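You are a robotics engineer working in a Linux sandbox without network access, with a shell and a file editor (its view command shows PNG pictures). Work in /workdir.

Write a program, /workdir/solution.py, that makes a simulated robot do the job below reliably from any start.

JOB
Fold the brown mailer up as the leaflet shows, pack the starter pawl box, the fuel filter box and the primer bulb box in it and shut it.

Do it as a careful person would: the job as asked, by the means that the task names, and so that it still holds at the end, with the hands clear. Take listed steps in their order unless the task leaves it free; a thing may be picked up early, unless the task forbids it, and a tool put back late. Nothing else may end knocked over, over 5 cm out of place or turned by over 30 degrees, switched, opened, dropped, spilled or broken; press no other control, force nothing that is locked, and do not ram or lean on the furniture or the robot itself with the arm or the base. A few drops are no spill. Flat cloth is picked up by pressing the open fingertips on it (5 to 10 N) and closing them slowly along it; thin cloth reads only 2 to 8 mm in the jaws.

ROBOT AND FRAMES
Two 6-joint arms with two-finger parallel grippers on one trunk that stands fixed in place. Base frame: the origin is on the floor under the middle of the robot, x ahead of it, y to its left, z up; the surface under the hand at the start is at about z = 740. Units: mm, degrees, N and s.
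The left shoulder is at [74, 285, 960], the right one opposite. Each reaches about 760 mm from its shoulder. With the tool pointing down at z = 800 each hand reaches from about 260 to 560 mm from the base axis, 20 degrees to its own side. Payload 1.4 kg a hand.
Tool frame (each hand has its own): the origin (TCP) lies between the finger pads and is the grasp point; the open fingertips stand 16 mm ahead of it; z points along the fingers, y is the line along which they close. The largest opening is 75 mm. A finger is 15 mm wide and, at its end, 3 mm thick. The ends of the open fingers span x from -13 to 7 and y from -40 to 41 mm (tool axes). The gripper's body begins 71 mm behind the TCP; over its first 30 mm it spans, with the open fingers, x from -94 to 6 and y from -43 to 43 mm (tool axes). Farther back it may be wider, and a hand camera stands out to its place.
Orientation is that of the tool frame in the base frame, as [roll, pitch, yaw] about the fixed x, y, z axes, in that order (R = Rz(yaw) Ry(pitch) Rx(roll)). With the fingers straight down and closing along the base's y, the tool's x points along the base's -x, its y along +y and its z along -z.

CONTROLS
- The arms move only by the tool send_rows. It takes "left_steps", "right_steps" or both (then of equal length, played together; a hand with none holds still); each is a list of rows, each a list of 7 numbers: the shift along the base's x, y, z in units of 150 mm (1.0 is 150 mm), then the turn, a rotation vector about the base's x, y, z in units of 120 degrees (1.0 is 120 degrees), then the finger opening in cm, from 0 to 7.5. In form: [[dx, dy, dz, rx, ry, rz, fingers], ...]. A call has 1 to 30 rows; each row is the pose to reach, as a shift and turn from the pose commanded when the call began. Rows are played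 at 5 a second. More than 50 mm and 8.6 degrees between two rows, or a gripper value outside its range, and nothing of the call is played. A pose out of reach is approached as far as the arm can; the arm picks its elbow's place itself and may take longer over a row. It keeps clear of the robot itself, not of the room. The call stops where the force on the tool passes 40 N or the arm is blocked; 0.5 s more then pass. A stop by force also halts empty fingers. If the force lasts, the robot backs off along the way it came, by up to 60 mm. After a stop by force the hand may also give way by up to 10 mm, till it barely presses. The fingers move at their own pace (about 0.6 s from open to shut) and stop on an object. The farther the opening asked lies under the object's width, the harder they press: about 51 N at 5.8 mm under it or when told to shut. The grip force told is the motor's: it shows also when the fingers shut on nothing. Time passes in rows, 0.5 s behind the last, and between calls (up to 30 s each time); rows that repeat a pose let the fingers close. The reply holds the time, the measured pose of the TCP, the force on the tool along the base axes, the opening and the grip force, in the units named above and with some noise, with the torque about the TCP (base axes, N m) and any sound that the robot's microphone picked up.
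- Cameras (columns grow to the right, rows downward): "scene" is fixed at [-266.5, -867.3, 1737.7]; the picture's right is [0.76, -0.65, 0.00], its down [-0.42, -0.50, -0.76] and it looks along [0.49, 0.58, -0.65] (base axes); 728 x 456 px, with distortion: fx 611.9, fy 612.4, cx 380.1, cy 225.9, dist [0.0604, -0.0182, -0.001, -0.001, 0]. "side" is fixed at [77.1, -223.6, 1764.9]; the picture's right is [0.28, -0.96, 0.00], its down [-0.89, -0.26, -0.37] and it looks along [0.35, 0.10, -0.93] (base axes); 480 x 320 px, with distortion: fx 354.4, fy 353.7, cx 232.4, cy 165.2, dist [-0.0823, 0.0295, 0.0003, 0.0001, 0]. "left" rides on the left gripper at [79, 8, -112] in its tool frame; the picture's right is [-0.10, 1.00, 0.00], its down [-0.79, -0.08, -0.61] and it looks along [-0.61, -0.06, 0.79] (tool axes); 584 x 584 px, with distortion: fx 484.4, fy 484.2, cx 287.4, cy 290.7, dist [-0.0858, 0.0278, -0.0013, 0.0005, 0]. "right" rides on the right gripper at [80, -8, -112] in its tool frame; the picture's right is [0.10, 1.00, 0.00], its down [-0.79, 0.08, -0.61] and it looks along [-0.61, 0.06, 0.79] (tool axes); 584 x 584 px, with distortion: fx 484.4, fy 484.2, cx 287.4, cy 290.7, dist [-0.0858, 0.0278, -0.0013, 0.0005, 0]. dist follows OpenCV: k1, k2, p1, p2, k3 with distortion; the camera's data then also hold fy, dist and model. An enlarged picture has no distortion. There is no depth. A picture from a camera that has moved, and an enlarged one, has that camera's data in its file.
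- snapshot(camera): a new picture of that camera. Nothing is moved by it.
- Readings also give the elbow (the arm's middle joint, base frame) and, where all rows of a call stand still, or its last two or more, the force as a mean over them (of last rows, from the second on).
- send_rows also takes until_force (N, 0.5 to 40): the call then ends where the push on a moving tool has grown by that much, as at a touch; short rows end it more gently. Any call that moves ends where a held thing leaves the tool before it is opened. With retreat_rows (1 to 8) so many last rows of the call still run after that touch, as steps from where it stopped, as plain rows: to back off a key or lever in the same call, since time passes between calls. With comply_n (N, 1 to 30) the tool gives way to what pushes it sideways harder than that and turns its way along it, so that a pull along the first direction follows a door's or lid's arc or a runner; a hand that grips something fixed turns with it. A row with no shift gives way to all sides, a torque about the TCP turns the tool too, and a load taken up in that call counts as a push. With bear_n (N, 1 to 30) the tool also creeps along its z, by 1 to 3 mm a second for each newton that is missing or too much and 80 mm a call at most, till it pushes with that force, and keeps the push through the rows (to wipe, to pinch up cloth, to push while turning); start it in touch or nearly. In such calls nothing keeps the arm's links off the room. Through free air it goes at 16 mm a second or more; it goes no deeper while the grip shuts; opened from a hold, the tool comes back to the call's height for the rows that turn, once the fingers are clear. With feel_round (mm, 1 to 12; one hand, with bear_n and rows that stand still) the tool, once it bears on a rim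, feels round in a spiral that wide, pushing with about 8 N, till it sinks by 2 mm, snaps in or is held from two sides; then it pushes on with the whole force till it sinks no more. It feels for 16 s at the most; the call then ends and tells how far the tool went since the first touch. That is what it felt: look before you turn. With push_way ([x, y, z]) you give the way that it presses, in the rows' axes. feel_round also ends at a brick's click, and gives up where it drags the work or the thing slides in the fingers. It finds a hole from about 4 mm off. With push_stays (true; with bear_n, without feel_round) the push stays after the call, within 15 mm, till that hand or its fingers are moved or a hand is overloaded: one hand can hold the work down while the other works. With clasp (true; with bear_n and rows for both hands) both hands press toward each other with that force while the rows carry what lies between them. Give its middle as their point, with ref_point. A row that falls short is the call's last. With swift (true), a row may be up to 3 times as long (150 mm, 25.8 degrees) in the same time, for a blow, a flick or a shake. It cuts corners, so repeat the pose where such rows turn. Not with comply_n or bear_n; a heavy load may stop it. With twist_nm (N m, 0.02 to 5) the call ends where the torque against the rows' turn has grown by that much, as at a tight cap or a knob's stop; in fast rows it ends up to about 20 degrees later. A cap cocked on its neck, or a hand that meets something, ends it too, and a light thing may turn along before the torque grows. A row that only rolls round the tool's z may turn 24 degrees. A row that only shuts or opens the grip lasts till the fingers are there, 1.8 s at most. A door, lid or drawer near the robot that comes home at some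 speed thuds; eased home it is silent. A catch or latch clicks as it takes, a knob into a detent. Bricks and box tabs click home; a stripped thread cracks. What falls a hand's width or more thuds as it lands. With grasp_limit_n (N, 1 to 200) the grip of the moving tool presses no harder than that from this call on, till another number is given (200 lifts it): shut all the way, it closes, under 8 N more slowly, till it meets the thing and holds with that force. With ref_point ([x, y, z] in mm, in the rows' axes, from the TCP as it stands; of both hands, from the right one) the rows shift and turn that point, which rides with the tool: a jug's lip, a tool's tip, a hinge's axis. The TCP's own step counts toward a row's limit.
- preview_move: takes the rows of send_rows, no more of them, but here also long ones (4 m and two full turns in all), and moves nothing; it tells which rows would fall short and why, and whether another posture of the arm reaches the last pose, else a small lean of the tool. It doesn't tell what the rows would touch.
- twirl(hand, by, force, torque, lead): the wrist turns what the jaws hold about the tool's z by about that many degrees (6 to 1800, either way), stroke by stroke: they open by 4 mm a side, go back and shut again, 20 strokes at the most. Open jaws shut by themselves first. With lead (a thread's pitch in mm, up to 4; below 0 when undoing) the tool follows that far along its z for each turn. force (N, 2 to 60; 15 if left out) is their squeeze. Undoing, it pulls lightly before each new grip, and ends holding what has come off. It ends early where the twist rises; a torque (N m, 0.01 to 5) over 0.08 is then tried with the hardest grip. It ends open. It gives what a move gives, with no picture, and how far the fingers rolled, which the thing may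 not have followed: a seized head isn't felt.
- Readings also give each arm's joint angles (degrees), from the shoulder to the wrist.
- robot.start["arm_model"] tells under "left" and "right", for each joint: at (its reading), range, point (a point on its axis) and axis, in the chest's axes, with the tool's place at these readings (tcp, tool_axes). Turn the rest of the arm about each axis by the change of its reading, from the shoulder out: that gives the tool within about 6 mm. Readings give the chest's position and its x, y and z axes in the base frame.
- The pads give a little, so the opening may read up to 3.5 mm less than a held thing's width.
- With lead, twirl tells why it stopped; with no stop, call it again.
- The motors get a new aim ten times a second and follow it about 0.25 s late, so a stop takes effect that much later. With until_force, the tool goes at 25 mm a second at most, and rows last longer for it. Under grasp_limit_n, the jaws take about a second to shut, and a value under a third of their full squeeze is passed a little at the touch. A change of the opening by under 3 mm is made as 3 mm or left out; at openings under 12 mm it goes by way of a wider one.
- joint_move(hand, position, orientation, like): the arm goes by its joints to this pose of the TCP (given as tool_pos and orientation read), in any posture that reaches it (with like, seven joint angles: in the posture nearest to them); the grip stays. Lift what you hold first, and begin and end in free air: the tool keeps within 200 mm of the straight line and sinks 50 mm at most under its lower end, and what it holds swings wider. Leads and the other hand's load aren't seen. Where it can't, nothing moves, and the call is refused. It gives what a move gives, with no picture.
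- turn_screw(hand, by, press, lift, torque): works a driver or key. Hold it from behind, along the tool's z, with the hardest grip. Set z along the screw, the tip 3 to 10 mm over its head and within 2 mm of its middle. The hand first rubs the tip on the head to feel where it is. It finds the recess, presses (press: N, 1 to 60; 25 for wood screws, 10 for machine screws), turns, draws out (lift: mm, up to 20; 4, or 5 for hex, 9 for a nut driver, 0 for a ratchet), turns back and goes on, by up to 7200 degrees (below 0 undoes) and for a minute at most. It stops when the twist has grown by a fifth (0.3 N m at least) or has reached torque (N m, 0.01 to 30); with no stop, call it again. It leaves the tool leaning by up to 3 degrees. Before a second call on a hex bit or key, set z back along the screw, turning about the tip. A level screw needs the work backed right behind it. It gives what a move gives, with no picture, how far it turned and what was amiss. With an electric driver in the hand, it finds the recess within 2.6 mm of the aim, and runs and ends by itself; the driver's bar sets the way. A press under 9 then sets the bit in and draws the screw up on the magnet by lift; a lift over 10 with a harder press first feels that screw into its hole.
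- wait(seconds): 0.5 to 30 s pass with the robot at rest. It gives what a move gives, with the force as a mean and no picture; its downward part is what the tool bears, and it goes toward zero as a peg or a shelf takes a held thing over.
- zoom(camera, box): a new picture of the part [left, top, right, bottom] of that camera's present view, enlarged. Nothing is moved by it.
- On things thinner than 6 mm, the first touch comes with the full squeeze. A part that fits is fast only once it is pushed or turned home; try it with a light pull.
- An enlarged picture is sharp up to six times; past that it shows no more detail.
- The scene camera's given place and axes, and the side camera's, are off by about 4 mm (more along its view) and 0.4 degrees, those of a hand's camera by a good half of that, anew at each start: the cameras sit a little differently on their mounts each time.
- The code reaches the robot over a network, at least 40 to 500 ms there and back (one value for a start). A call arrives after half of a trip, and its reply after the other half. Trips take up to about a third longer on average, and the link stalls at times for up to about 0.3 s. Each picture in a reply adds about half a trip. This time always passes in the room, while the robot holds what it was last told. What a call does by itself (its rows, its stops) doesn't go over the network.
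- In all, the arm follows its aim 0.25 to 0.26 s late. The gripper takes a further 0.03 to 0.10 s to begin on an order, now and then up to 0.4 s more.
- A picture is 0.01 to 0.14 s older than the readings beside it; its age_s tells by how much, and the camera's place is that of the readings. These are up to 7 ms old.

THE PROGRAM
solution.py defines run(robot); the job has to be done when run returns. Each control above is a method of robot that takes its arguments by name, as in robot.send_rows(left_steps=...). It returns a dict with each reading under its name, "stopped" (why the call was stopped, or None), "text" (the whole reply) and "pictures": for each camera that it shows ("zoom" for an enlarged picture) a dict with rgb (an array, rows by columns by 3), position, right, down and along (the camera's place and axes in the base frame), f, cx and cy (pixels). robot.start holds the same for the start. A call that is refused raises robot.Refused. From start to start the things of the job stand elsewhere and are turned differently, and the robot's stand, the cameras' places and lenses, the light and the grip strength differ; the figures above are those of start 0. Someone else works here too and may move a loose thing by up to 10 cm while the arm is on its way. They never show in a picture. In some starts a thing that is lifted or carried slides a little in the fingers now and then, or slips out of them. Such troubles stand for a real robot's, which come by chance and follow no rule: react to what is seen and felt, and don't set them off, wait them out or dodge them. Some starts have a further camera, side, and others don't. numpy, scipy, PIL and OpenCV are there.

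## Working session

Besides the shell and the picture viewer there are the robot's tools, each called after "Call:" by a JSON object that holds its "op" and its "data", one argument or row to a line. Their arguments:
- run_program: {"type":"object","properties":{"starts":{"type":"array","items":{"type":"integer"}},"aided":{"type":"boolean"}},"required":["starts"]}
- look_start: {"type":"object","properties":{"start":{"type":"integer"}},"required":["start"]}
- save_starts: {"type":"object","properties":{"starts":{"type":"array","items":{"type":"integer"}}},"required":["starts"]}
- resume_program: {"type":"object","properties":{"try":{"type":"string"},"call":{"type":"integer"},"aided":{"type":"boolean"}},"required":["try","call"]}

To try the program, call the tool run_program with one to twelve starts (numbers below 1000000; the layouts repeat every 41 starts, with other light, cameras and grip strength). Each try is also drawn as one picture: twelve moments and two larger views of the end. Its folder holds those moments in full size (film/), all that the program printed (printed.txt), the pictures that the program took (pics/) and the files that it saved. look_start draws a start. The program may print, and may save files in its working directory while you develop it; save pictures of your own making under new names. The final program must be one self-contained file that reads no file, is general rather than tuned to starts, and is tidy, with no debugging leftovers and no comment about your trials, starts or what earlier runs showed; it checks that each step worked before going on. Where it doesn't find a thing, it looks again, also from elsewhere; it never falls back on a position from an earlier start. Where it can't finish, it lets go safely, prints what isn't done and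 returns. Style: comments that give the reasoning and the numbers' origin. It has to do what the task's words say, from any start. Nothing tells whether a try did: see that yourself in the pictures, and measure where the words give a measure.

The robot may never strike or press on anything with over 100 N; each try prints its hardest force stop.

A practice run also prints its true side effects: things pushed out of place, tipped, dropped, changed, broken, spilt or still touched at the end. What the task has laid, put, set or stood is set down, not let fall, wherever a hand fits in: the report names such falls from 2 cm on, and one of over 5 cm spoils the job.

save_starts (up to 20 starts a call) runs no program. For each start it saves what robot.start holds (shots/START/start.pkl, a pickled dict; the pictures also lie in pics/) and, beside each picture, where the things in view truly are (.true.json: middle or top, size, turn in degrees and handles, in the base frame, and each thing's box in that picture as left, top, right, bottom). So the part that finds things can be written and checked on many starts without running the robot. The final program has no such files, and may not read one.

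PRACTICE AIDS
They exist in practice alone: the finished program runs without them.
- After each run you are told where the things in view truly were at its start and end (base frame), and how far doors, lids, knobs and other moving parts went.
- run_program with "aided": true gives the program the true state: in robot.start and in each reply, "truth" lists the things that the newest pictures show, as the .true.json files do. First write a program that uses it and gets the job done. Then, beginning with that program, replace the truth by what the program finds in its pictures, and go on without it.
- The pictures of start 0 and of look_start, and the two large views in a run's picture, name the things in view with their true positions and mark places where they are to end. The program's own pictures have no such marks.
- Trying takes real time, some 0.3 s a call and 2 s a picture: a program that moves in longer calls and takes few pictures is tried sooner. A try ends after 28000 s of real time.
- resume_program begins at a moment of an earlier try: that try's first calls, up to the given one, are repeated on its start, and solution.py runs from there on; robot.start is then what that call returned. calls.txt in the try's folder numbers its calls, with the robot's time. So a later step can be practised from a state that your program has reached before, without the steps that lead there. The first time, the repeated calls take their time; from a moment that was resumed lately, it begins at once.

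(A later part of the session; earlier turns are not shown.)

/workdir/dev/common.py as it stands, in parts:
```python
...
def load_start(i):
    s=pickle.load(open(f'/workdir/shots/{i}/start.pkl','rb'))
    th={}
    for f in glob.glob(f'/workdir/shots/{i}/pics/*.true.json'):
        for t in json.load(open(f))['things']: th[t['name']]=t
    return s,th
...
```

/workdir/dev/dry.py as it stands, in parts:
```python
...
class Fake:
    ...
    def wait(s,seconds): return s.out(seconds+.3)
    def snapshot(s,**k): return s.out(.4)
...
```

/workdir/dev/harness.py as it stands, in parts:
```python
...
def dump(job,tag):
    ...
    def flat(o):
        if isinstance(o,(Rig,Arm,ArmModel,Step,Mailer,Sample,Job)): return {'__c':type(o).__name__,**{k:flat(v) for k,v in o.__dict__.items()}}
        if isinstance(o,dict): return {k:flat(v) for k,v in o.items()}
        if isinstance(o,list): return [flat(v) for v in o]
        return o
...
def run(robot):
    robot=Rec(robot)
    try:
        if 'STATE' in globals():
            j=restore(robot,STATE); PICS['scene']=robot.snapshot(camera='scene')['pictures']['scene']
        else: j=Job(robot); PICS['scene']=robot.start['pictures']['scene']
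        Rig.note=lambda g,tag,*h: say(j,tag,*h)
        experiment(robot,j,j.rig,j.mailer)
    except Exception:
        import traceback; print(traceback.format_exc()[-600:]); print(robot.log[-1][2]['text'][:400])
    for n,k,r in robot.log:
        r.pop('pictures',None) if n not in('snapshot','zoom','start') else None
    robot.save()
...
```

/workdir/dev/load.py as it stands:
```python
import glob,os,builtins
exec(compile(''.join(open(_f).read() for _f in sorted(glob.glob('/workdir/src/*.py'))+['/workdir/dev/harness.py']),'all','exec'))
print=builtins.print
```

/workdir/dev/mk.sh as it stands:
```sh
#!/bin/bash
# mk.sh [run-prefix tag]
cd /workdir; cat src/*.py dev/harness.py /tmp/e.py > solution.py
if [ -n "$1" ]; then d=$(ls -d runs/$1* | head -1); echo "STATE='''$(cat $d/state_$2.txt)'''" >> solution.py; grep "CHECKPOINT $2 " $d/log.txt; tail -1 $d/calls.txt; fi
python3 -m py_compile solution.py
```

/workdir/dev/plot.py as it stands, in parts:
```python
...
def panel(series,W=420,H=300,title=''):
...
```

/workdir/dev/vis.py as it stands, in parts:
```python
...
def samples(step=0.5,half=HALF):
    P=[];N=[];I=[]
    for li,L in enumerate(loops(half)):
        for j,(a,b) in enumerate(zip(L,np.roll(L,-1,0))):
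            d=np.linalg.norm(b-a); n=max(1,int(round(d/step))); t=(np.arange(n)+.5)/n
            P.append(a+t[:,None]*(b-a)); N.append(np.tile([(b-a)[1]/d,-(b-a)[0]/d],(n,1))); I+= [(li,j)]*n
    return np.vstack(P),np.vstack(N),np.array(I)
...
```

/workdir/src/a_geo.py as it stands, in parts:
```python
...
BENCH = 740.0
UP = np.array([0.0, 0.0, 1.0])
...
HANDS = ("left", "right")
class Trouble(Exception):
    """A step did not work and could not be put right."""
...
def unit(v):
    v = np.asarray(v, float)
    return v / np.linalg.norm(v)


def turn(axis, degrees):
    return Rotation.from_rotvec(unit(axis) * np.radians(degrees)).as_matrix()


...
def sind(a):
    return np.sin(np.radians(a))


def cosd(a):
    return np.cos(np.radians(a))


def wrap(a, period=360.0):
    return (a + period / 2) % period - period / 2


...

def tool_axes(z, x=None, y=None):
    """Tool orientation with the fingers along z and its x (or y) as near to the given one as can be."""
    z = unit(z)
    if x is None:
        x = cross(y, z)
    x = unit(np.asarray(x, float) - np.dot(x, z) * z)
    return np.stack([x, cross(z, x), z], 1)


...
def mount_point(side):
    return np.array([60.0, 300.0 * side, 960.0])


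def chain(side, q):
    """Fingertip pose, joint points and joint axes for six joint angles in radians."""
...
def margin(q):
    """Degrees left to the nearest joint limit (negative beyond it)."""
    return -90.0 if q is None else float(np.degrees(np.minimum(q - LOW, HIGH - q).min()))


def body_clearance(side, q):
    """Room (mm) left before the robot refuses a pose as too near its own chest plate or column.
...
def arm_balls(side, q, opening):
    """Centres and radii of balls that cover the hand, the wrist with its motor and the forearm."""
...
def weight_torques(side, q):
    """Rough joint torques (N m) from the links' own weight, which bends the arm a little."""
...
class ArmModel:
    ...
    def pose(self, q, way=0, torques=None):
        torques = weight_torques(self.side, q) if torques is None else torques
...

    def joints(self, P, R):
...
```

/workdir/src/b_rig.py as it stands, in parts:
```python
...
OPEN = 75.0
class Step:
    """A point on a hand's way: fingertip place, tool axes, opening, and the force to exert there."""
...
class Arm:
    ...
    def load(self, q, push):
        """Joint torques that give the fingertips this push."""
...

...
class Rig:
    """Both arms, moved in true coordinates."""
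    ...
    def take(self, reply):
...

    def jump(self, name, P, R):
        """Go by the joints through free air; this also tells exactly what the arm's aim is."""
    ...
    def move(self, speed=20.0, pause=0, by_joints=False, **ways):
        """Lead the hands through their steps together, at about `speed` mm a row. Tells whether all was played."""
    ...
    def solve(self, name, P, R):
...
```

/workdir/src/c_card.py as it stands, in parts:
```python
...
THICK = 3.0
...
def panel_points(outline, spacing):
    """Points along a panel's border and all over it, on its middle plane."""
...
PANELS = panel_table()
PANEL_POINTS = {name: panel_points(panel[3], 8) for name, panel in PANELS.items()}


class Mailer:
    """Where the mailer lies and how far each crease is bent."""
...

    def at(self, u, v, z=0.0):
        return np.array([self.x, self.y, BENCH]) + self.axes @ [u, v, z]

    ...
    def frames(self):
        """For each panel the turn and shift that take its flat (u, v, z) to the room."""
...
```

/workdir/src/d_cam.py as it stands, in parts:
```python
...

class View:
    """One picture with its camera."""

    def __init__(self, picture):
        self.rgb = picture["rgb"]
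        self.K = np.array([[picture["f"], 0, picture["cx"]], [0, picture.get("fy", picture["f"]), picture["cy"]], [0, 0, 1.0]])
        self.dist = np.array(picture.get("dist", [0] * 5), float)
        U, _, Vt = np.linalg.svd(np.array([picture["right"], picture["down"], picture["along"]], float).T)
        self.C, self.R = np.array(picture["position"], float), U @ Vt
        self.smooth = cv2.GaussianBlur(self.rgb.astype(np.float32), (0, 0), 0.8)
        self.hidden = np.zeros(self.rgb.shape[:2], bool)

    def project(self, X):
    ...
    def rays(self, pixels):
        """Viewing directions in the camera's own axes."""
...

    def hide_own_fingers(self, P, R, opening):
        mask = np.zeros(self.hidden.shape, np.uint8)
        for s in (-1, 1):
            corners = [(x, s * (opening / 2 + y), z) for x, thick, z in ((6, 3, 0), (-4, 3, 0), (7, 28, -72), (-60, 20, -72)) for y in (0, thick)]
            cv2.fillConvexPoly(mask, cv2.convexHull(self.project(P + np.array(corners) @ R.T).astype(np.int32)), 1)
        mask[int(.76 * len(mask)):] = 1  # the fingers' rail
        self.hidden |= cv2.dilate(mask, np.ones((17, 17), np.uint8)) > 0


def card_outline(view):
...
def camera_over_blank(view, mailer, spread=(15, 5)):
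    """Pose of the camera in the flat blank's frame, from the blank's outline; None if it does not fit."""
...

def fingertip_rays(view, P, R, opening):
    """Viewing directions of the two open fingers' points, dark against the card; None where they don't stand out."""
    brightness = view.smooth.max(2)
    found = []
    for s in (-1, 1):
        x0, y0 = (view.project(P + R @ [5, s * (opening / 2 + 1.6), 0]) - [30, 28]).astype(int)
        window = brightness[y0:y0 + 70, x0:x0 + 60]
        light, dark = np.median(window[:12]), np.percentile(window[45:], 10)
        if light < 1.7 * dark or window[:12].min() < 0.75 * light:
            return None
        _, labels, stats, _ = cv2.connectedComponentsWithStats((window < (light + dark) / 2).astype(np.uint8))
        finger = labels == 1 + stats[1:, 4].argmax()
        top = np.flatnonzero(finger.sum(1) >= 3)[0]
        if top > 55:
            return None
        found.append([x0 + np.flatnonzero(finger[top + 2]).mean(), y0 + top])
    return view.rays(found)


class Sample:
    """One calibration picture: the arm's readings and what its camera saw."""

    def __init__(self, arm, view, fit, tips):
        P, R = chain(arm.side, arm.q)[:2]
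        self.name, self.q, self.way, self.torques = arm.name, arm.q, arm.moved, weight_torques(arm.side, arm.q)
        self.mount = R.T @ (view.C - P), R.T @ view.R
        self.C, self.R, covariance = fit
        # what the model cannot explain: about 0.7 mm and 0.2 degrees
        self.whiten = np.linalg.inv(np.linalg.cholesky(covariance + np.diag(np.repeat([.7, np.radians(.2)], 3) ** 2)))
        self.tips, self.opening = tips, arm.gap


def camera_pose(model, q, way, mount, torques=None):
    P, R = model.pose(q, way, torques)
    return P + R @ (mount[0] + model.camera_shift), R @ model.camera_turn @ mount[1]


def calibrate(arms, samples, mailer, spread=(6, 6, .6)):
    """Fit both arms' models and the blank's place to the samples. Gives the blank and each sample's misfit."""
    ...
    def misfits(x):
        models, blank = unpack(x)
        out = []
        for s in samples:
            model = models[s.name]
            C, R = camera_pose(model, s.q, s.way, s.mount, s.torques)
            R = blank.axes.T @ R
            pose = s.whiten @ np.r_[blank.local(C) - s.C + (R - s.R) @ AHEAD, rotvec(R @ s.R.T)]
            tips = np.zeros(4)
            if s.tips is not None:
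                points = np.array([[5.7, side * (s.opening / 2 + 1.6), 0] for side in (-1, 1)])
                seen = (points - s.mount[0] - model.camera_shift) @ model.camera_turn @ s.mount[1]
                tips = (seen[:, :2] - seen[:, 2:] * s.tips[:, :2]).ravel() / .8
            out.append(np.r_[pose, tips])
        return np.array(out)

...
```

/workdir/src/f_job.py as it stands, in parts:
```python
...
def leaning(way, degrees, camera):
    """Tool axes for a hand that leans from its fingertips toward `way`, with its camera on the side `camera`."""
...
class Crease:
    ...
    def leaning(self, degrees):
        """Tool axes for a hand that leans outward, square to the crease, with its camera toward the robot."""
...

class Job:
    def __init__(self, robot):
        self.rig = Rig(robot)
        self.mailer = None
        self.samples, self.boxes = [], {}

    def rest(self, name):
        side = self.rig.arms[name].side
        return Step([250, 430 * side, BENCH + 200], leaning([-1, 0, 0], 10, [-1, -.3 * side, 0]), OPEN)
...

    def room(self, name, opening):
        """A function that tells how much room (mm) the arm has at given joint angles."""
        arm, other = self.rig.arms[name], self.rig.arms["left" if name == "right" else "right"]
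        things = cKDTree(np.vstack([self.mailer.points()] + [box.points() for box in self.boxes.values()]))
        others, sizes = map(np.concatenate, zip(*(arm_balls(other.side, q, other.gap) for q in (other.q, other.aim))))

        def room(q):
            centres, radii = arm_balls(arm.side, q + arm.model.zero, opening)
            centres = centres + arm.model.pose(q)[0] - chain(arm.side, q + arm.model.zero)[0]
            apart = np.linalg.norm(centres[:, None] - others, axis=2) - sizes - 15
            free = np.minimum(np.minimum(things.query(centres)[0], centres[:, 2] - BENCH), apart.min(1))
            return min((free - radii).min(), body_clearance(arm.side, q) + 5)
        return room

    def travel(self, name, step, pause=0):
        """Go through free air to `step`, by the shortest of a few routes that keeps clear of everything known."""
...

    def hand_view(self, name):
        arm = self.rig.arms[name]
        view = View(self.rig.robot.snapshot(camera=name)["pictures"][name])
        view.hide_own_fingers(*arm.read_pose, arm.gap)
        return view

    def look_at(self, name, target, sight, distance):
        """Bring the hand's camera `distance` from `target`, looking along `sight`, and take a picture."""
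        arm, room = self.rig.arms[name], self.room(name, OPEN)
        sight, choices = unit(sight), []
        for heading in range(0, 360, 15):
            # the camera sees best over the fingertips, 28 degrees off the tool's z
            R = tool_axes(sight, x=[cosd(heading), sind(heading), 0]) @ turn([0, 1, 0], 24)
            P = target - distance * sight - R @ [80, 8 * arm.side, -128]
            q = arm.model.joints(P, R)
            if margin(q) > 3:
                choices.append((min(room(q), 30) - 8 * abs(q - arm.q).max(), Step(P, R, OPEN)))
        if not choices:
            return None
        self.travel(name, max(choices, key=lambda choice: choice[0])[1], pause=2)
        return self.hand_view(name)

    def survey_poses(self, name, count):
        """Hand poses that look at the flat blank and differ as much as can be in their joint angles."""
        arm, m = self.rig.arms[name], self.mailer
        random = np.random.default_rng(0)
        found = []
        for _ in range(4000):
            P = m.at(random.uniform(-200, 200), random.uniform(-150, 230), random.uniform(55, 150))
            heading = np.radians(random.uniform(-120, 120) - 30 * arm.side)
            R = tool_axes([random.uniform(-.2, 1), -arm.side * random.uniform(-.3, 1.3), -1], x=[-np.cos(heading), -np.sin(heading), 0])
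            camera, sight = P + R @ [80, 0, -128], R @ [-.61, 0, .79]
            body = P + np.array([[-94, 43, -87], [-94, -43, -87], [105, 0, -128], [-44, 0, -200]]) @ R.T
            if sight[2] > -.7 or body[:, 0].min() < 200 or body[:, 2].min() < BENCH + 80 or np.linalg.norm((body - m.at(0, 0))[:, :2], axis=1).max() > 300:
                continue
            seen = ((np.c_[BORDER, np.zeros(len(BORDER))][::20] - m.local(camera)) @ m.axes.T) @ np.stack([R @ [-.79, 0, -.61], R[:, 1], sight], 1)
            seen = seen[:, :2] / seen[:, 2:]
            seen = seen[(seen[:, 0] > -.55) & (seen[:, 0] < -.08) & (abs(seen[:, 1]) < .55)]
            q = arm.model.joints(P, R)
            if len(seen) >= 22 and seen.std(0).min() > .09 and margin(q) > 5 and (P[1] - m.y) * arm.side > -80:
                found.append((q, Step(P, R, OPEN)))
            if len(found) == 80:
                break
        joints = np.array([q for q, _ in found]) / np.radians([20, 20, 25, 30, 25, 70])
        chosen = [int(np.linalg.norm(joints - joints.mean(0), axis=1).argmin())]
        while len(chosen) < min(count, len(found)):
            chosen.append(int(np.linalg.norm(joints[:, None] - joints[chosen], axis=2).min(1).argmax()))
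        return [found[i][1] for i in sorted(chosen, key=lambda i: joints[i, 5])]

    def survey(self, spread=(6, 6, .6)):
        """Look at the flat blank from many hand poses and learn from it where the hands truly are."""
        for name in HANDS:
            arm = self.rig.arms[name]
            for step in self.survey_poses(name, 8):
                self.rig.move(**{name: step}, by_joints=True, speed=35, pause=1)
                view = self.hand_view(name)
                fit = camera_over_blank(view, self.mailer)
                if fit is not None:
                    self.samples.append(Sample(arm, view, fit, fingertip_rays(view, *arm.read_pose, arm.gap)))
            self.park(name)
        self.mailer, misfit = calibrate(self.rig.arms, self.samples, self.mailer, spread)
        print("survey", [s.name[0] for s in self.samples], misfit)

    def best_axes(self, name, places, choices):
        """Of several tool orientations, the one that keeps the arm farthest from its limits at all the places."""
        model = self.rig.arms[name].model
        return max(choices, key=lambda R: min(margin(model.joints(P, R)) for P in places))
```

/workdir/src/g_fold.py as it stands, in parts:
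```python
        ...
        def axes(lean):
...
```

View /tmp/m.png

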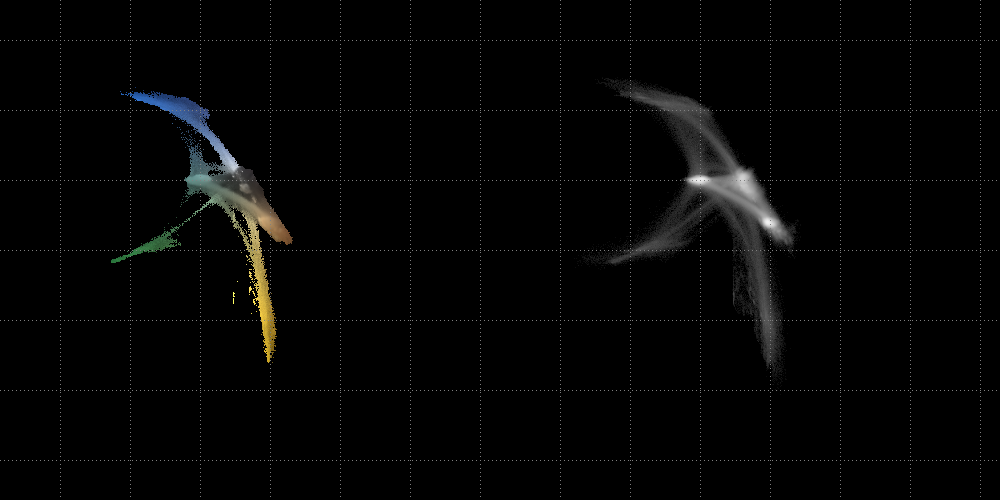

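```bash
cd /workdir; mkdir -p bak; cp -r src bak/src_080; python3 - <<'E'
import re
p='src/a_geo.py'; s=open(p).read()
s=s.replace("    return Rotation.from_rotvec(unit(axis) * np.radians(degrees)).as_matrix()","    return cv2.Rodrigues(unit(axis) * np.radians(degrees))[0]")
s=s.replace('''def tool_axes(''','''def heading(degrees):
    return np.array([cosd(degrees), sind(degrees), 0])


def partner(name):
    return "left" if name == "right" else "right"


def tool_axes(''')
open(p,'w').write(s)

p='src/c_card.py'; s=open(p).read()
s=s.replace('''PANEL_POINTS = {name: panel_points(panel[3], 8) for name, panel in PANELS.items()}
''','''PANEL_POINTS = {name: panel_points(panel[3], 8) for name, panel in PANELS.items()}
PANEL_FACES = {name: np.array([[(u, v, z) for u, v in panel[3]] for z in (0, THICK)]) for name, panel in PANELS.items()}
''')
s=s.replace('''    def at(self, u, v, z=0.0):''','''    def place(self):
        return np.array([self.x, self.y, self.yaw])

    def bent(self, **angles):
        return Mailer(*self.place(), self.angles | angles)

    def toward(self, goal, share):
        change = goal.place() - self.place()
        return Mailer(*(self.place() + share * np.r_[change[:2], wrap(change[2])]), self.angles)

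    def at(self, u, v, z=0.0):''')
s+='''
    def faces(self):
        return [face for name, (R, shift) in self.frames().items() for face in PANEL_FACES[name] @ R.T + shift]
'''
open(p,'w').write(s)

p='src/d_cam.py'; s=open(p).read()
s=s.replace('''class View:
    """One picture with its camera."""
''','''OTHER, TEAL, CARD, YELLOW, BLUE, GREEN = range(6)


def colour_classes(rgb):
    """Sort pixels by their log colour ratios. Taking these relative to the teal bench removes the camera's cast."""
    logs = np.log(rgb + 8)
    red, blue = logs[..., 0] - logs[..., 1], logs[..., 2] - logs[..., 1]
    bench = (abs(red + .38) < .21) & (abs(blue) < .2) & (rgb[..., 1] > 60)
    cast = (np.median(red[bench]), np.median(blue[bench])) if bench.sum() > 2000 else (-.28, -.03)
    red, blue = red - cast[0], blue - cast[1]
    # measured centres: card (.49, -.3), yellow (.45, -.9), blue (-.2, .55), green (-.3, -.45), grey (.3, 0)
    kinds = np.select([rgb.max(2) < 32, (blue < -.62) & (red > .2) & (red < -.75 * blue), (blue > .3) & (red < .2), (blue < -.27) & (red < .03),
                       (red > .35) & (blue < -.15), (red < .17) & (red > -.3) & (abs(blue) < .17)], [OTHER, YELLOW, BLUE, GREEN, CARD, TEAL], OTHER)
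    return kinds.astype(np.uint8)


class View:
    """One picture with its camera."""
''')
s=s.replace('''        self.hidden = np.zeros(self.rgb.shape[:2], bool)
''','''        self.kind = colour_classes(self.smooth)
        self.hidden = np.zeros(self.kind.shape, bool)
''')
s=s.replace('''    def hide_own_fingers(''','''    def on_level(self, pixels, z):
        """Where the rays through these pixels come down to the height z."""
        ways = self.rays(pixels) @ self.R.T
        return self.C + ways * (z - self.C[2]) / np.minimum(ways[:, 2:], -.01)

    def kind_at(self, X):
        """The colour class at which each point is seen; -1 where it is out of sight."""
        x, y = np.clip(self.project(X), -5, 5000).astype(np.float32).transpose(2, 0, 1)
        return cv2.remap(np.where(self.hidden, -1, self.kind.astype(np.int16)), x, y, cv2.INTER_NEAREST, borderValue=-1)

    def silhouette(self, faces):
        mask = np.zeros(self.kind.shape, np.uint8)
        corners = np.round(np.clip(self.project(np.vstack(faces)), -3000, 3000) * 16).astype(np.int32)
        for outline in np.split(corners, np.cumsum([len(face) for face in faces])[:-1]):
            cv2.fillPoly(mask, [outline], 255, cv2.LINE_AA, 4)
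        return mask

    def hide_own_fingers(''')
s=s.replace('''class Sample:
    """One calibration picture: the arm's readings and what its camera saw."""

    def __init__(self, arm, view, fit, tips):
        P, R = chain(arm.side, arm.q)[:2]
        self.name, self.q, self.way, self.torques = arm.name, arm.q, arm.moved, weight_torques(arm.side, arm.q)
        self.mount = R.T @ (view.C - P), R.T @ view.R
        self.C, self.R, covariance = fit
        # what the model cannot explain: about 0.7 mm and 0.2 degrees
        self.whiten = np.linalg.inv(np.linalg.cholesky(covariance + np.diag(np.repeat([.7, np.radians(.2)], 3) ** 2)))
        self.tips, self.opening = tips, arm.gap


def camera_pose(model, q, way, mount, torques=None):
    P, R = model.pose(q, way, torques)
    return P + R @ (mount[0] + model.camera_shift), R @ model.camera_turn @ mount[1]
''','''class Stance:
    """How an arm stood, and how its camera sat on it by the readings, when it took a picture."""

    def __init__(self, arm, view):
        P, R = chain(arm.side, arm.q)[:2]
        self.name, self.q, self.way, self.opening = arm.name, arm.q, arm.moved, arm.gap
        self.torques = weight_torques(arm.side, arm.q)
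        self.C, self.R = R.T @ (view.C - P), R.T @ view.R

    def camera(self, model):
        P, R = model.pose(self.q, self.way, self.torques)
        return P + R @ (self.C + model.camera_shift), R @ model.camera_turn @ self.R


class Sample:
    """One calibration picture: the arm's stance, its camera's pose over the blank and where it saw the fingertips."""

    def __init__(self, view, fit):
        self.stance, self.tips = view.stance, fingertip_rays(view, *view.hand)
        self.C, self.R, covariance = fit
        # what the model cannot explain: about 0.7 mm and 0.2 degrees
        self.whiten = np.linalg.inv(np.linalg.cholesky(covariance + np.diag(np.repeat([.7, np.radians(.2)], 3) ** 2)))
''')
s=s.replace('''            model = models[s.name]
            C, R = camera_pose(model, s.q, s.way, s.mount, s.torques)
''','''            model = models[s.stance.name]
            C, R = s.stance.camera(model)
''')
s=s.replace('''side * (s.opening / 2 + 1.6), 0] for side in (-1, 1)])
                seen = (points - s.mount[0] - model.camera_shift) @ model.camera_turn @ s.mount[1]''','''side * (s.stance.opening / 2 + 1.6), 0] for side in (-1, 1)])
                seen = (points - s.stance.C - model.camera_shift) @ model.camera_turn @ s.stance.R''')
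s=s.replace('''def fingertip_rays(view, P, R, opening):
    """Viewing directions of the two open fingers' points, dark against the card; None where they don't stand out."""
    brightness = view.smooth.max(2)
    found = []
    for s in (-1, 1):
        x0, y0 = (view.project(P + R @ [5, s * (opening / 2 + 1.6), 0]) - [30, 28]).astype(int)
''','''def fingertip_rays(view):
    """Viewing directions of the two open fingers' points, dark against the card; None where they don't stand out."""
    brightness = view.smooth.max(2)
    found = []
    for x0, y0 in (view.tip_pixels - [30, 28]).astype(int):
''')
s=s.replace("fingertip_rays(view, *view.hand)","fingertip_rays(view)")
s=s.replace('''        self.hidden |= cv2.dilate(mask, np.ones((17, 17), np.uint8)) > 0
''','''        self.hidden |= cv2.dilate(mask, np.ones((17, 17), np.uint8)) > 0
        self.tip_pixels = self.project(P + np.array([[5, s * (opening / 2 + 1.6), 0] for s in (-1, 1)]) @ R.T)
''')
open(p,'w').write(s)
E
cat > src/e_box.py <<'E'


# ---------------------------------------------------------------- the parts boxes

# Colour, and length, width and height as measured in pictures.
PARTS = {"starter pawl box": (YELLOW, (85, 26, 22)), "fuel filter box": (BLUE, (70, 34, 24)), "primer bulb box": (GREEN, (60, 40, 20))}
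CUBE = np.array([np.roll([(side, a, b) for a, b in ((-.5, -.5), (-.5, .5), (.5, .5), (.5, -.5))], k, 1) for k in range(3) for side in (-.5, .5)])


class Box:
    """A parts box lying on a face: its middle, the heading of its long side, and its length, width and height."""

    def __init__(self, x, y, yaw, size, base=BENCH):
        self.centre, self.yaw, self.size = np.array([x, y, base + size[2] / 2]), yaw, np.array(size, float)
        self.axes = turn(UP, yaw)

    def points(self):
        grid = np.mgrid[-.5:.5:7j, -.5:.5:3j, -.5:.5:3j].reshape(3, -1).T
        return self.centre + (grid * self.size) @ self.axes.T

    def faces(self):
        return list(self.centre + (CUBE * self.size) @ self.axes.T)

    def grip(self, pitch, end):
        """Fingertip pose that holds the box across its width, the hand leaning toward one end with its camera."""
        way = end * self.axes[:, 0]
        return self.centre - 8 * sind(pitch) * way + (5 + 6 * abs(sind(pitch)) - self.size[2] / 2) * UP, leaning(way, pitch, way)


# ---------------------------------------------------------------- finding things

class Evidence:
    """The pixels of a view that show a thing and those that show something else; the rest tells nothing."""

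    def __init__(self, view, inside, outside):
        self.view = view
        self.known = ((inside | outside) & ~view.hidden).astype(np.float32)
        self.inside = (inside & ~view.hidden).astype(np.float32)

    def error(self, faces):
        return self.view.silhouette(faces) * self.known / 255 - self.inside


def mismatch(evidence, shape):
    """How many pixels speak against the shape's silhouette."""
    faces = shape.faces()
    return sum(cv2.norm(e.error(faces), cv2.NORM_L1) for e in evidence)


def fit_shape(evidence, make, start, spread, blurs=(16, 8, 4, 2)):
    """Adjust the numbers from which `make` builds a shape until its silhouettes match. Gives them and their uncertainty.

    The numbers are in mm and degrees. Each pass blurs the differences less, so the first draws from afar and the last is exact.
    """
    start, spread = np.array(start, float), np.array(spread, float)
    x = start.copy()

    def errors(x, blur):
        faces = make(x).faces()
        small = (cv2.resize(e.error(faces), None, fx=1 / blur, fy=1 / blur, interpolation=cv2.INTER_AREA) for e in evidence)
        return np.concatenate([cv2.GaussianBlur(image, (5, 5), 1).ravel() for image in small])

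    for blur in blurs:
        for _ in range(8):
            e, probe = errors(x, blur), blur / 2
            J = np.stack([(errors(x + probe * d, blur) - errors(x - probe * d, blur)) / (2 * probe) for d in np.eye(len(x))], 1)
            information = 4 * J.T @ J + np.diag(spread ** -2.0)
            change = -np.linalg.solve(information, 4 * J.T @ e + (x - start) / spread ** 2)
            x += change * min(1, 2 * blur / max(abs(change).max(), 1e-9))
            if abs(change).max() < blur / 8:
                break
    return x, np.sqrt(np.diag(np.linalg.inv(information)))


class Chart:
    """The bench seen from above, in cells of 5 mm."""

    CELL, CORNER = 5.0, np.array([-150.0, -900.0])
    POINTS = np.dstack([*np.mgrid[-150:1000:CELL, -900:900:CELL], np.full((230, 360), BENCH)])

    @classmethod
    def draw(cls, faces, wider=0.0):
        """The cells under these outlines."""
        mask = np.zeros(cls.POINTS.shape[:2], np.uint8)
        for face in faces:
            cv2.fillPoly(mask, [np.round((np.asarray(face)[:, :2] - cls.CORNER) / cls.CELL).astype(np.int32)[:, ::-1].copy()], 1)
        return cls.distance(mask) <= wider if wider else mask > 0

    @classmethod
    def distance(cls, cells):
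        """How far each cell is from the nearest of these."""
        return cv2.distanceTransform((cells == 0).astype(np.uint8), cv2.DIST_L2, 5) * cls.CELL

    @classmethod
    def read(cls, cells, X):
        index = np.round((np.asarray(X)[..., :2] - cls.CORNER) / cls.CELL).astype(int)
        return cells[np.clip(index[..., 0], 0, len(cells) - 1), np.clip(index[..., 1], 0, cells.shape[1] - 1)]


def find_blank(views):
    """The flat blank's rough place: where its outline covers most brown and least teal, and has teal round it."""
    seen = [view.kind_at(Chart.POINTS) for view in views]
    card, teal = (sum(kinds == kind for kinds in seen) for kind in (CARD, TEAL))
    votes = ((card - teal) / np.maximum(card + teal, 1)).astype(np.float32)
    middle, best = Chart.POINTS[115, 180], (0, None)
    for yaw in range(0, 360, 5):
        outline = Chart.draw(Mailer(*middle[:2], yaw).faces())
        rim = (Chart.distance(outline) < 50) & ~outline
        around = (slice(45, 186), slice(110, 251))
        score = (cv2.filter2D(votes, -1, outline[around].astype(np.float32), borderType=cv2.BORDER_CONSTANT) / outline.sum()
                 - cv2.filter2D(votes, -1, rim[around].astype(np.float32), borderType=cv2.BORDER_CONSTANT) / rim.sum())
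        cell = np.unravel_index(score.argmax(), score.shape)
        best = max(best, (score[cell], Mailer(*Chart.POINTS[cell][:2], yaw)), key=lambda b: b[0])
    return best[1] if best[0] > .9 else None


def colour_patches(view, colour):
    """Patches of a box's colour, largest first: each one's area in square mm, its place and its pixels."""
    pixels = (view.kind == colour) & ~view.hidden
    count, labels = cv2.connectedComponents(cv2.dilate(pixels.astype(np.uint8), np.ones((13, 13), np.uint8)))
    patches = []
    for k in range(1, count):
        patch = np.argwhere(pixels & (labels == k))[:, ::-1]
        place = view.on_level([patch.mean(0)], BENCH + 15)[0]
        area = len(patch) * (np.linalg.norm(place - view.C) / view.K[0, 0]) ** 2
        if len(patch) > 30 and 250 < area < 6000 and place[0] < 850:
            patches.append((area, place, patch))
    return sorted(patches, key=lambda p: -p[0])


def find_box(views, key):
    """Fit a box to its colour patches on the bench. None if the views do not show it."""
    colour, size = PARTS[key]
    patches = [(*patch, view) for view in views for patch in colour_patches(view, colour)]
    for _, place, _, _ in sorted(patches, key=lambda p: -p[0])[:3]:
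        evidence = []
        for _, other, pixels, view in patches:
            if np.linalg.norm(other - place) < 60:
                near = np.zeros(view.kind.shape, np.uint8)
                cv2.fillConvexPoly(near, cv2.convexHull(pixels.astype(np.int32)), 1)
                near = cv2.dilate(near, np.ones((15, 15), np.uint8)) > 0
                evidence.append(Evidence(view, near & (view.kind != TEAL) & (view.kind != CARD), (view.kind == TEAL) | (view.kind == CARD) & ~near))
        yaw = min(range(0, 180, 15), key=lambda yaw: mismatch(evidence, Box(*place[:2], yaw, size)))
        numbers, _ = fit_shape(evidence, lambda x: Box(*x, size), [*place[:2], yaw], [50, 50, 50], (8, 4, 2))
        box = Box(*numbers, size)
        box.fit = mismatch(evidence, box) / sum(e.inside.sum() for e in evidence)
        if box.fit < .4:
            return box
    return None
E
cat > /tmp/t1.py <<'E'
exec(open('/workdir/dev/load.py').read()); import sys; sys.path.insert(0,'/workdir/dev'); from common import load_start
ims=[]
for i in list(range(20))+list(range(41,61)):
    s,th=load_start(i); t0=time.time()
    v=View(s['pictures']['scene']); m=find_blank([v]); t=th['brown mailer']; t1=time.time()
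    line=f"{i} "+(str(np.r_[m.place()[:2]-t['centre'][:2],wrap(m.yaw-t['yaw'])]) if m else 'none')
    v2=View(s['pictures']['side']); 
    for k in PARTS:
        b=find_box([v2],k); tb=th.get(k)
        line+=f" | {np.r_[b.centre[:2]-tb['centre'][:2],wrap(b.yaw-tb['yaw'],180)]} {b.fit:.2f}" if b and tb else f' | {bool(b)}/{bool(tb)}'
    print(line,f'{t1-t0:.1f} {time.time()-t1:.1f}')
    if i in(1,4,9,44,49,57): 
        pal=np.array([[90,90,90],[128,128,0],[60,120,180],[0,255,255],[255,0,0],[0,255,0]],np.uint8); ims.append(cv2.resize(pal[v.kind],(546,342),interpolation=cv2.INTER_NEAREST))
cv2.imwrite('/tmp/m.png',np.vstack([np.hstack(ims[:3]),np.hstack(ims[3:])]))
E
python3 /tmp/t1.py
```

```text
0 [10.  8.  2.] | False/True | False/True | False/True 0.7 0.0
1 [  1. -10.   2.] | False/True | False/True | False/True 0.7 0.0
2 [-1. -4.  1.] | False/True | False/True | False/True 0.7 0.0
3 [-5. -5. -2.] | False/True | False/True | False/True 0.7 0.0
4 [ 1. -4.  2.] | False/True | [ 6.5  2.6 -0.7] 0.38 | False/True 0.7 0.1
5 [ 9. -6.  2.] | False/True | False/True | False/True 0.7 0.1
6 [ 4.  4. -1.] | False/True | False/True | False/True 0.7 0.0
7 [ 7. -7.  2.] | False/True | [ 0.5  3.7 -1.9] 0.29 | False/True 0.7 0.1
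8 [-8.  0.  2.] | False/True | False/True | False/True 0.7 0.0
9 [ -2. -13.  -1.] | [-7.4  8.2 17.6] 0.38 | [0.5 2.8 3.4] 0.22 | False/True 0.7 0.1
10 [-5.  1.  0.] | False/True | False/True | False/True 0.7 0.0
11 [ 7.  9. -1.] | False/True | [-2.3 -1.4 -4.2] 0.34 | False/True 0.8 0.1
12 [3. 9. 0.] | False/True | [-0.  -9.9 -3.1] 0.36 | False/True 0.7 0.0
13 [ 7.  4. -2.] | False/True | False/True | False/True 0.7 0.0
14 [-2.  7.  2.] | False/True | False/True | False/True 0.7 0.1
15 [-1.  4.  1.] | False/True | [-1.9  0.5 -1.5] 0.32 | False/True 0.7 0.1
16 [-2.  6. -2.] | False/True | [-18.8  -4.6 -25.3] 0.30 | False/True 0.7 0.1
17 [-5. -2. -2.] | False/True | False/True | False/True 0.7 0.0
18 [-3. -3.  0.] | False/True | False/True | False/True 0.7 0.0
19 [-6. 14. -1.] | False/True | False/True | False/True 0.7 0.0
41 [ 0. -2.  2.] | False/True | [ 4.  -1.8 -1.5] 0.32 | False/True 0.7 0.1
42 [-4. -5.  2.] | False/True | False/True | False/True 0.7 0.0
43 [ 4. -4.  1.] | False/True | False/True | False/True 0.7 0.0
44 [ 5. 10. -2.] | False/True | [-3.   4.5 -1.2] 0.26 | False/True 0.7 0.0
45 [ 1. -4.  2.] | False/True | False/True | False/True 0.7 0.0
46 [-1. -1. -3.] | False/True | False/True | False/True 0.6 0.1
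47 [ -1. -11.  -1.] | False/True | False/True | False/True 0.7 0.1
48 [7. 3. 2.] | False/True | [ 7.4 -2.8 -5.3] 0.25 | False/True 0.7 0.1
49 [-13. -15.   2.] | False/True | [ 5.8 -1.2  2.2] 0.17 | False/True 0.7 0.1
50 [ 3. -3. -1.] | False/True | False/True | False/True 0.7 0.0
51 [ 5. 11.  0.] | False/True | False/True | False/True 0.7 0.0
52 [ 7. -1. -1.] | False/True | False/True | False/True 0.7 0.1
53 [8. 4. 0.] | False/True | False/True | False/True 0.7 0.0
54 [ 2. -1. -2.] | False/True | False/True | False/True 0.6 0.0
55 [3. 7. 2.] | False/True | False/True | False/True 0.6 0.0
56 [ 4. -6.  1.] | False/True | False/True | False/True 0.6 0.0
57 [13. -9.  3.] | False/True | False/True | False/True 0.7 0.0
58 [10. -7.  3.] | False/True | False/True | False/True 0.6 0.0
59 [ 17. -23.   0.] | False/True | False/True | False/True 0.7 0.0
60 [-6.  9. -1.] | False/True | False/True | False/True 0.7 0.1
```

View /tmp/m.png

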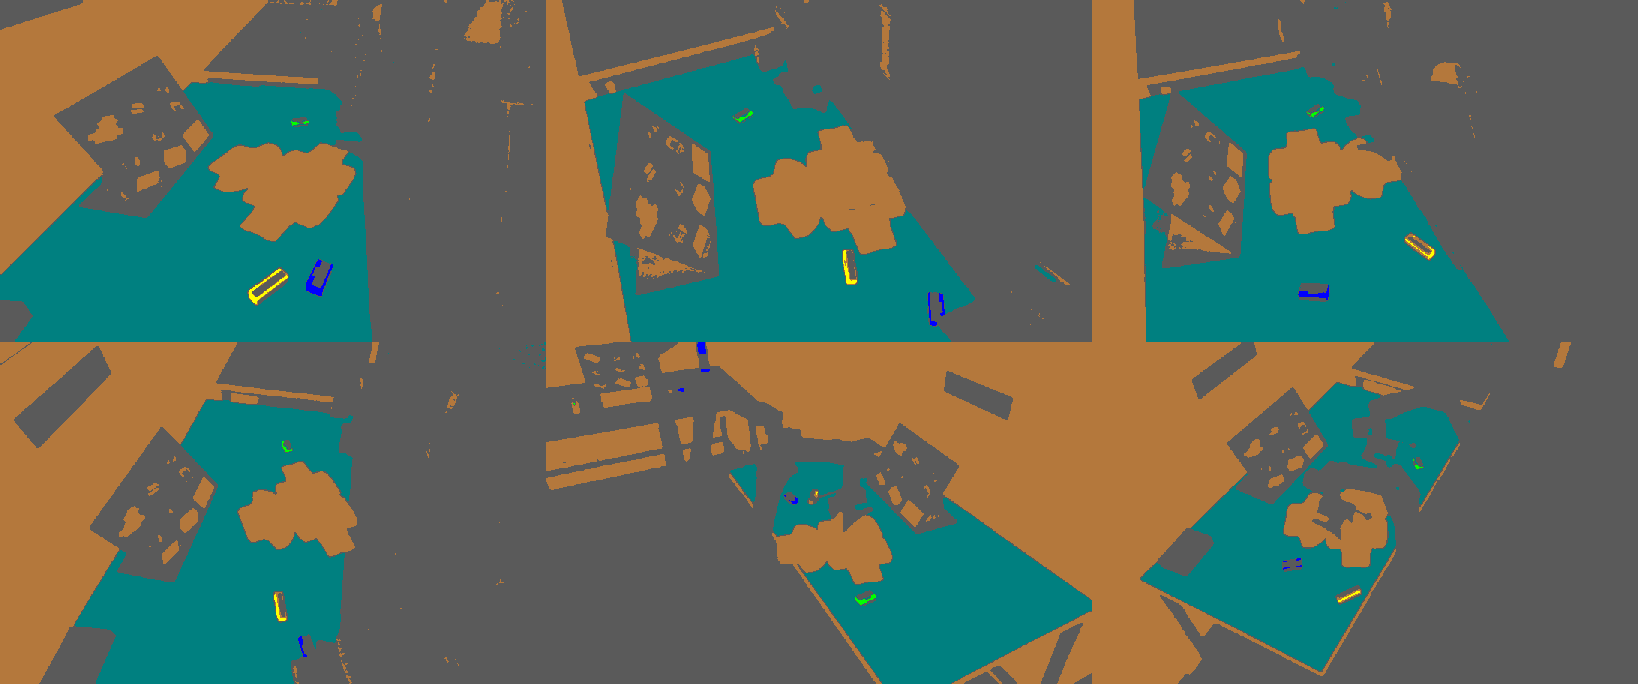

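```bash
cd /workdir; cat >> src/e_box.py <<'E'


class Bench:
    """Where the bench top is, how far each cell of it is from the edge, and how far from the things that stand on it."""

    def __init__(self, hand_views, room_views, loose):
        close, far = (np.array([view.kind_at(Chart.POINTS) for view in views]) for views in (hand_views, room_views))
        teal, seen = (close == TEAL).any(0), (close >= 0).any(0)
        patches = cv2.morphologyEx((teal | (far == TEAL).any(0)).astype(np.uint8), cv2.MORPH_OPEN, np.ones((5, 5), np.uint8))
        _, labels, stats, _ = cv2.connectedComponentsWithStats(patches)
        corners = cv2.convexHull(np.argwhere((stats[:, 4] > 1000)[labels] & (labels > 0)).astype(np.int32))[:, 0]
        top = Chart.draw([Chart.POINTS[tuple(corners.T)]])
        self.inland = Chart.distance(~top) - Chart.distance(top)
        covered = Chart.draw([face for thing in loose for face in thing.faces()], 35)
        things = seen & ~teal & ~covered & (self.inland > 30)
        self.free = Chart.distance(cv2.morphologyEx(things.astype(np.uint8), cv2.MORPH_OPEN, np.ones((5, 5), np.uint8)))
E
python3 - <<'E'
p='/workdir/src/d_cam.py'; s=open(p).read()
s=s.replace('''    def hide_own_fingers(''','''    def hide_balls(self, centres, radii):
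        mask = np.zeros(self.hidden.shape, np.uint8)
        ahead = (centres - self.C) @ self.R
        for pixel, (x, y, depth), radius in zip(self.project(centres), ahead, radii):
            if depth > .6 * np.hypot(x, y) and depth > radius:
                cv2.circle(mask, tuple(pixel.astype(int).tolist()), int(self.K[0, 0] * (radius + 20) / depth), 1, -1)
        self.hidden |= (mask > 0) & (self.kind == OTHER)

    def hide_own_fingers(''')
open(p,'w').write(s)

p='/workdir/src/f_job.py'; s=open(p).read()
a=s.index('class Job:'); b=s.index('    def room(')
s=s[:a]+'''def sighting(side, camera, target, over=28, way=None):
    """The step that puts a hand's camera at one point and has it see another, `over` degrees off the fingers' line.

    The fingertips show at 32 degrees, so less than that is seen whole. The camera stands on the side `way` of the hand.
    """
    sight = unit(np.subtract(target, camera))
    R = tool_axes(sight, x=-UP if way is None else way) @ turn([0, 1, 0], over)
    return Step(camera - R @ [80, 8 * side, -128], R, OPEN)


class Job:
    def __init__(self, robot):
        self.rig = Rig(robot)
        self.mailer = self.bench = None
        self.samples, self.boxes = [], {}
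        self.station = Mailer(405, 0, -90)

    def rest(self, name):
        """Where a hand waits: high on its own side, its camera on the place where the mailer is finished."""
        side = self.rig.arms[name].side
        return sighting(side, self.station.at(-330 * side, -50, 370), self.station.at(0, 15, 45), 25)

    def park(self, *names):
        for name in names:
            self.travel(name, self.rest(name))

'''+s[b:]
s=s.replace('''            free = np.minimum(np.minimum(things.query(centres)[0], centres[:, 2] - BENCH), apart.min(1))
''','''            free = np.min([things.query(centres)[0], centres[:, 2] - BENCH, apart.min(1), self.off_things(centres)], 0)
''')
s=s.replace('''    def room(self, name, opening):''','''    def off_things(self, points):
        """Distance from the things on the bench that are not part of the job. The tallest, the leaflet, leans away."""
        return Chart.read(self.bench.free, points) + .25 * (points[:, 2] - BENCH)

    def room(self, name, opening):''')
s=s.replace('''self.rig.arms["left" if name == "right" else "right"]''','''self.rig.arms[partner(name)]''')
a=s.index('    def hand_view('); b=s.index('    def survey_poses(')
s=s[:a]+'''    def hand_view(self, name):
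        arm, other = self.rig.arms[name], self.rig.arms[partner(name)]
        view = View(self.rig.robot.snapshot(camera=name)["pictures"][name])
        view.hide_own_fingers(*arm.read_pose, arm.gap)
        view.stance = Stance(arm, view)
        self.place_camera(view)
        view.hide_balls(*arm_balls(other.side, other.q, other.gap))
        return view

    def place_camera(self, view):
        view.C, view.R = view.stance.camera(self.rig.arms[view.stance.name].model)

    def overview(self, rings):
        """Pictures of the bench from high above, each arm swinging round its shoulder."""
        views = []
        for outward, radius, height, pitch in rings:
            steps = {}
            for name, arm in self.rig.arms.items():
                out = heading(outward * arm.side)
                steps[name] = Step(mount_point(arm.side) * [1, 1, 0] + radius * out + (BENCH + height) * UP, leaning(-out, pitch, -out), OPEN)
                if arm.step is None:
                    self.rig.jump(name, steps[name].P + 5 * UP, steps[name].R)
            self.rig.move(**steps, by_joints=True, speed=40, pause=2)
            views += [self.hand_view(name) for name in HANDS]
        return views

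    def learn_from(self, views):
        """Keep those pictures of the flat blank whose outline fits, as samples for the calibration."""
        for view in views:
            fit = camera_over_blank(view, self.mailer)
            if fit is None and (view.kind == CARD).mean() > .04:
                place, _ = fit_shape([self.card_evidence(view)], lambda x: Mailer(*x), self.mailer.place(), [40, 40, 6], (32, 16, 8))
                fit = camera_over_blank(view, Mailer(*place))
            if fit is not None:
                self.samples.append(Sample(view, fit))

    def card_evidence(self, view):
        """Brown counts as card only in front of the bare bench: the wall and the leaflet's pictures are brown too."""
        card = view.kind == CARD
        if self.bench is not None:
            pixels = np.mgrid[4:card.shape[0]:8, 4:card.shape[1]:8][::-1].transpose(1, 2, 0)
            behind = view.on_level(pixels.reshape(-1, 2), BENCH).reshape(*pixels.shape[:2], 3)
            bare = (Chart.read(self.bench.inland, behind) > 10) & (Chart.read(self.bench.free, behind) > 5)
            card &= cv2.resize(bare.astype(np.uint8), card.shape[::-1]) > 0
        return Evidence(view, card, view.kind == TEAL)

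    def take_stock(self):
        """Find the blank, the boxes and the free bench, and calibrate the arms on the blank."""
        views = self.overview([(60, 220, 240, 0), (45, 290, 330, 22), (-12, 290, 330, 22), (10, 220, 240, 0), (-35, 220, 240, 0)])
        self.rig.move(**{name: self.rest(name) for name in HANDS}, by_joints=True, speed=40, pause=2)
        views += [self.hand_view(name) for name in HANDS]
        scene = View(self.rig.robot.snapshot(camera="scene")["pictures"]["scene"])
        self.mailer = find_blank([scene]) or find_blank(views + [scene])
        if self.mailer is None:
            raise Trouble("the flat mailer was not found")
        self.log('blank', self.mailer.place())
        self.learn_from(views)
        for last in (False, True):
            self.mailer, misfit = calibrate(self.rig.arms, self.samples, self.mailer, (10, 10, 2))
            self.log('calibrated', self.mailer.place(), ''.join(s.stance.name[0] for s in self.samples), misfit)
            for view in views:
                self.place_camera(view)
            self.boxes = {key: box for key in PARTS for box in [find_box(views, key)] if box}
            self.bench = Bench(views, [scene], [self.mailer, *self.boxes.values()])
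            if not last:
                self.survey()
        self.views = views

'''+s[b:]
a=s.index('    def survey(self'); b=s.index('    def best_axes(')
s=s[:a]+'''    def survey(self):
        """Look at the flat blank from many hand poses, to learn from it where the hands truly are."""
        for name in HANDS:
            for step in self.survey_poses(name, 7):
                self.travel(name, step, pause=1)
                self.learn_from([self.hand_view(name)])
            self.park(name)

'''+s[b:]
s=s.replace('''        arm, m = self.rig.arms[name], self.mailer
        random = np.random.default_rng(0)''','''        arm, m, room = self.rig.arms[name], self.mailer, self.room(name, OPEN)
        random = np.random.default_rng(0)''')
s=s.replace('''and (P[1] - m.y) * arm.side > -80:''','''and (P[1] - m.y) * arm.side > -80 and room(q) > 25:''')
open(p,'w').write(s)
E
cat > /tmp/e.py <<'E'
def experiment(robot,j,g,m):
    t0=time.process_time()
    j.take_stock(); j.rig.take(robot.wait(seconds=.5))
    print('cpu',time.process_time()-t0,'clock',g.reply['clock'])
    for n,a in g.arms.items(): print(n,a.model.numbers)
    for k,b in j.boxes.items(): print(k,b.centre,b.yaw,b.fit)
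    for v in j.views: del v.smooth
    pickle.dump([v.__dict__|{'stance':v.stance.__dict__} for v in j.views],open('views.pkl','wb')); del j.views
    dump(j,'stock')
E
python3 - <<'E'
p='/workdir/dev/harness.py'; s=open(p).read()
s=s.replace("(Rig,Arm,ArmModel,Step,Mailer,Sample,Job)","(Rig,Arm,ArmModel,Step,Mailer,Sample,Job,Stance,Box,Bench)")
s=s.replace("print(traceback.format_exc()[-600:])","print(traceback.format_exc()[-900:])")
open(p,'w').write(s)
E
dev/mk.sh; cat > /tmp/t2.py <<'E'
exec(open('/workdir/dev/load.py').read())
j=object.__new__(Job); j.station=Mailer(405,0,-90)
class G: arms={n:Arm(n) for n in HANDS}
j.rig=G
for n in HANDS:
    s=j.rest(n); q=G.arms[n].model.joints(s.P,s.R); print(s.P,s.R[:,2],np.degrees(q),margin(q),body_clearance(G.arms[n].side,q))
for outward,radius,height,pitch in [(60, 220, 240, 0), (45, 290, 330, 22), (-12, 290, 330, 22), (10, 220, 240, 0), (-35, 220, 240, 0)]:
    out=heading(outward); P=mount_point(1)*[1,1,0]+radius*out+(BENCH+height)*UP; q=G.arms['left'].model.joints(P,leaning(-out,pitch,-out)); print(P,np.degrees(q),margin(q),body_clearance(1,q))
E
python3 /tmp/t2.py
```

```text
[ 370.4  210.2 1019.1] [ 0.1 -0.4 -0.9] [-12.    8.8  82.   80.9 -19.6  65.4] 7.050754005102371 233.84742734262687
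[ 370.4 -210.2 1019.1] [ 0.1  0.4 -0.9] [ 12.    8.8  82.   80.9  19.6 -65.4] 7.050754005102371 233.84742734262687
[170.  490.5 980. ] [ 59.2  -1.3 101.8  79.5   1.1  -0.8] 8.473785204253504 133.2993314150528
[ 265.1  505.1 1070. ] [44.  -2.8 82.8 77.9  1.2 -0.6] 10.094246622775078 243.12475651158996
[ 343.7  239.7 1070. ] [-11.7  -2.5  82.8  77.9  -0.3   0.2] 10.12382210885225 270.302812055585
[276.7 338.2 980. ] [  9.8  -0.7 101.9  79.5   0.2  -0.2] 8.51999025559514 161.86388926988118
[240.2 173.8 980. ] [-34.5  -0.9 101.8  79.5  -0.7   0.5] 8.503716188537384 131.80871983658068
```

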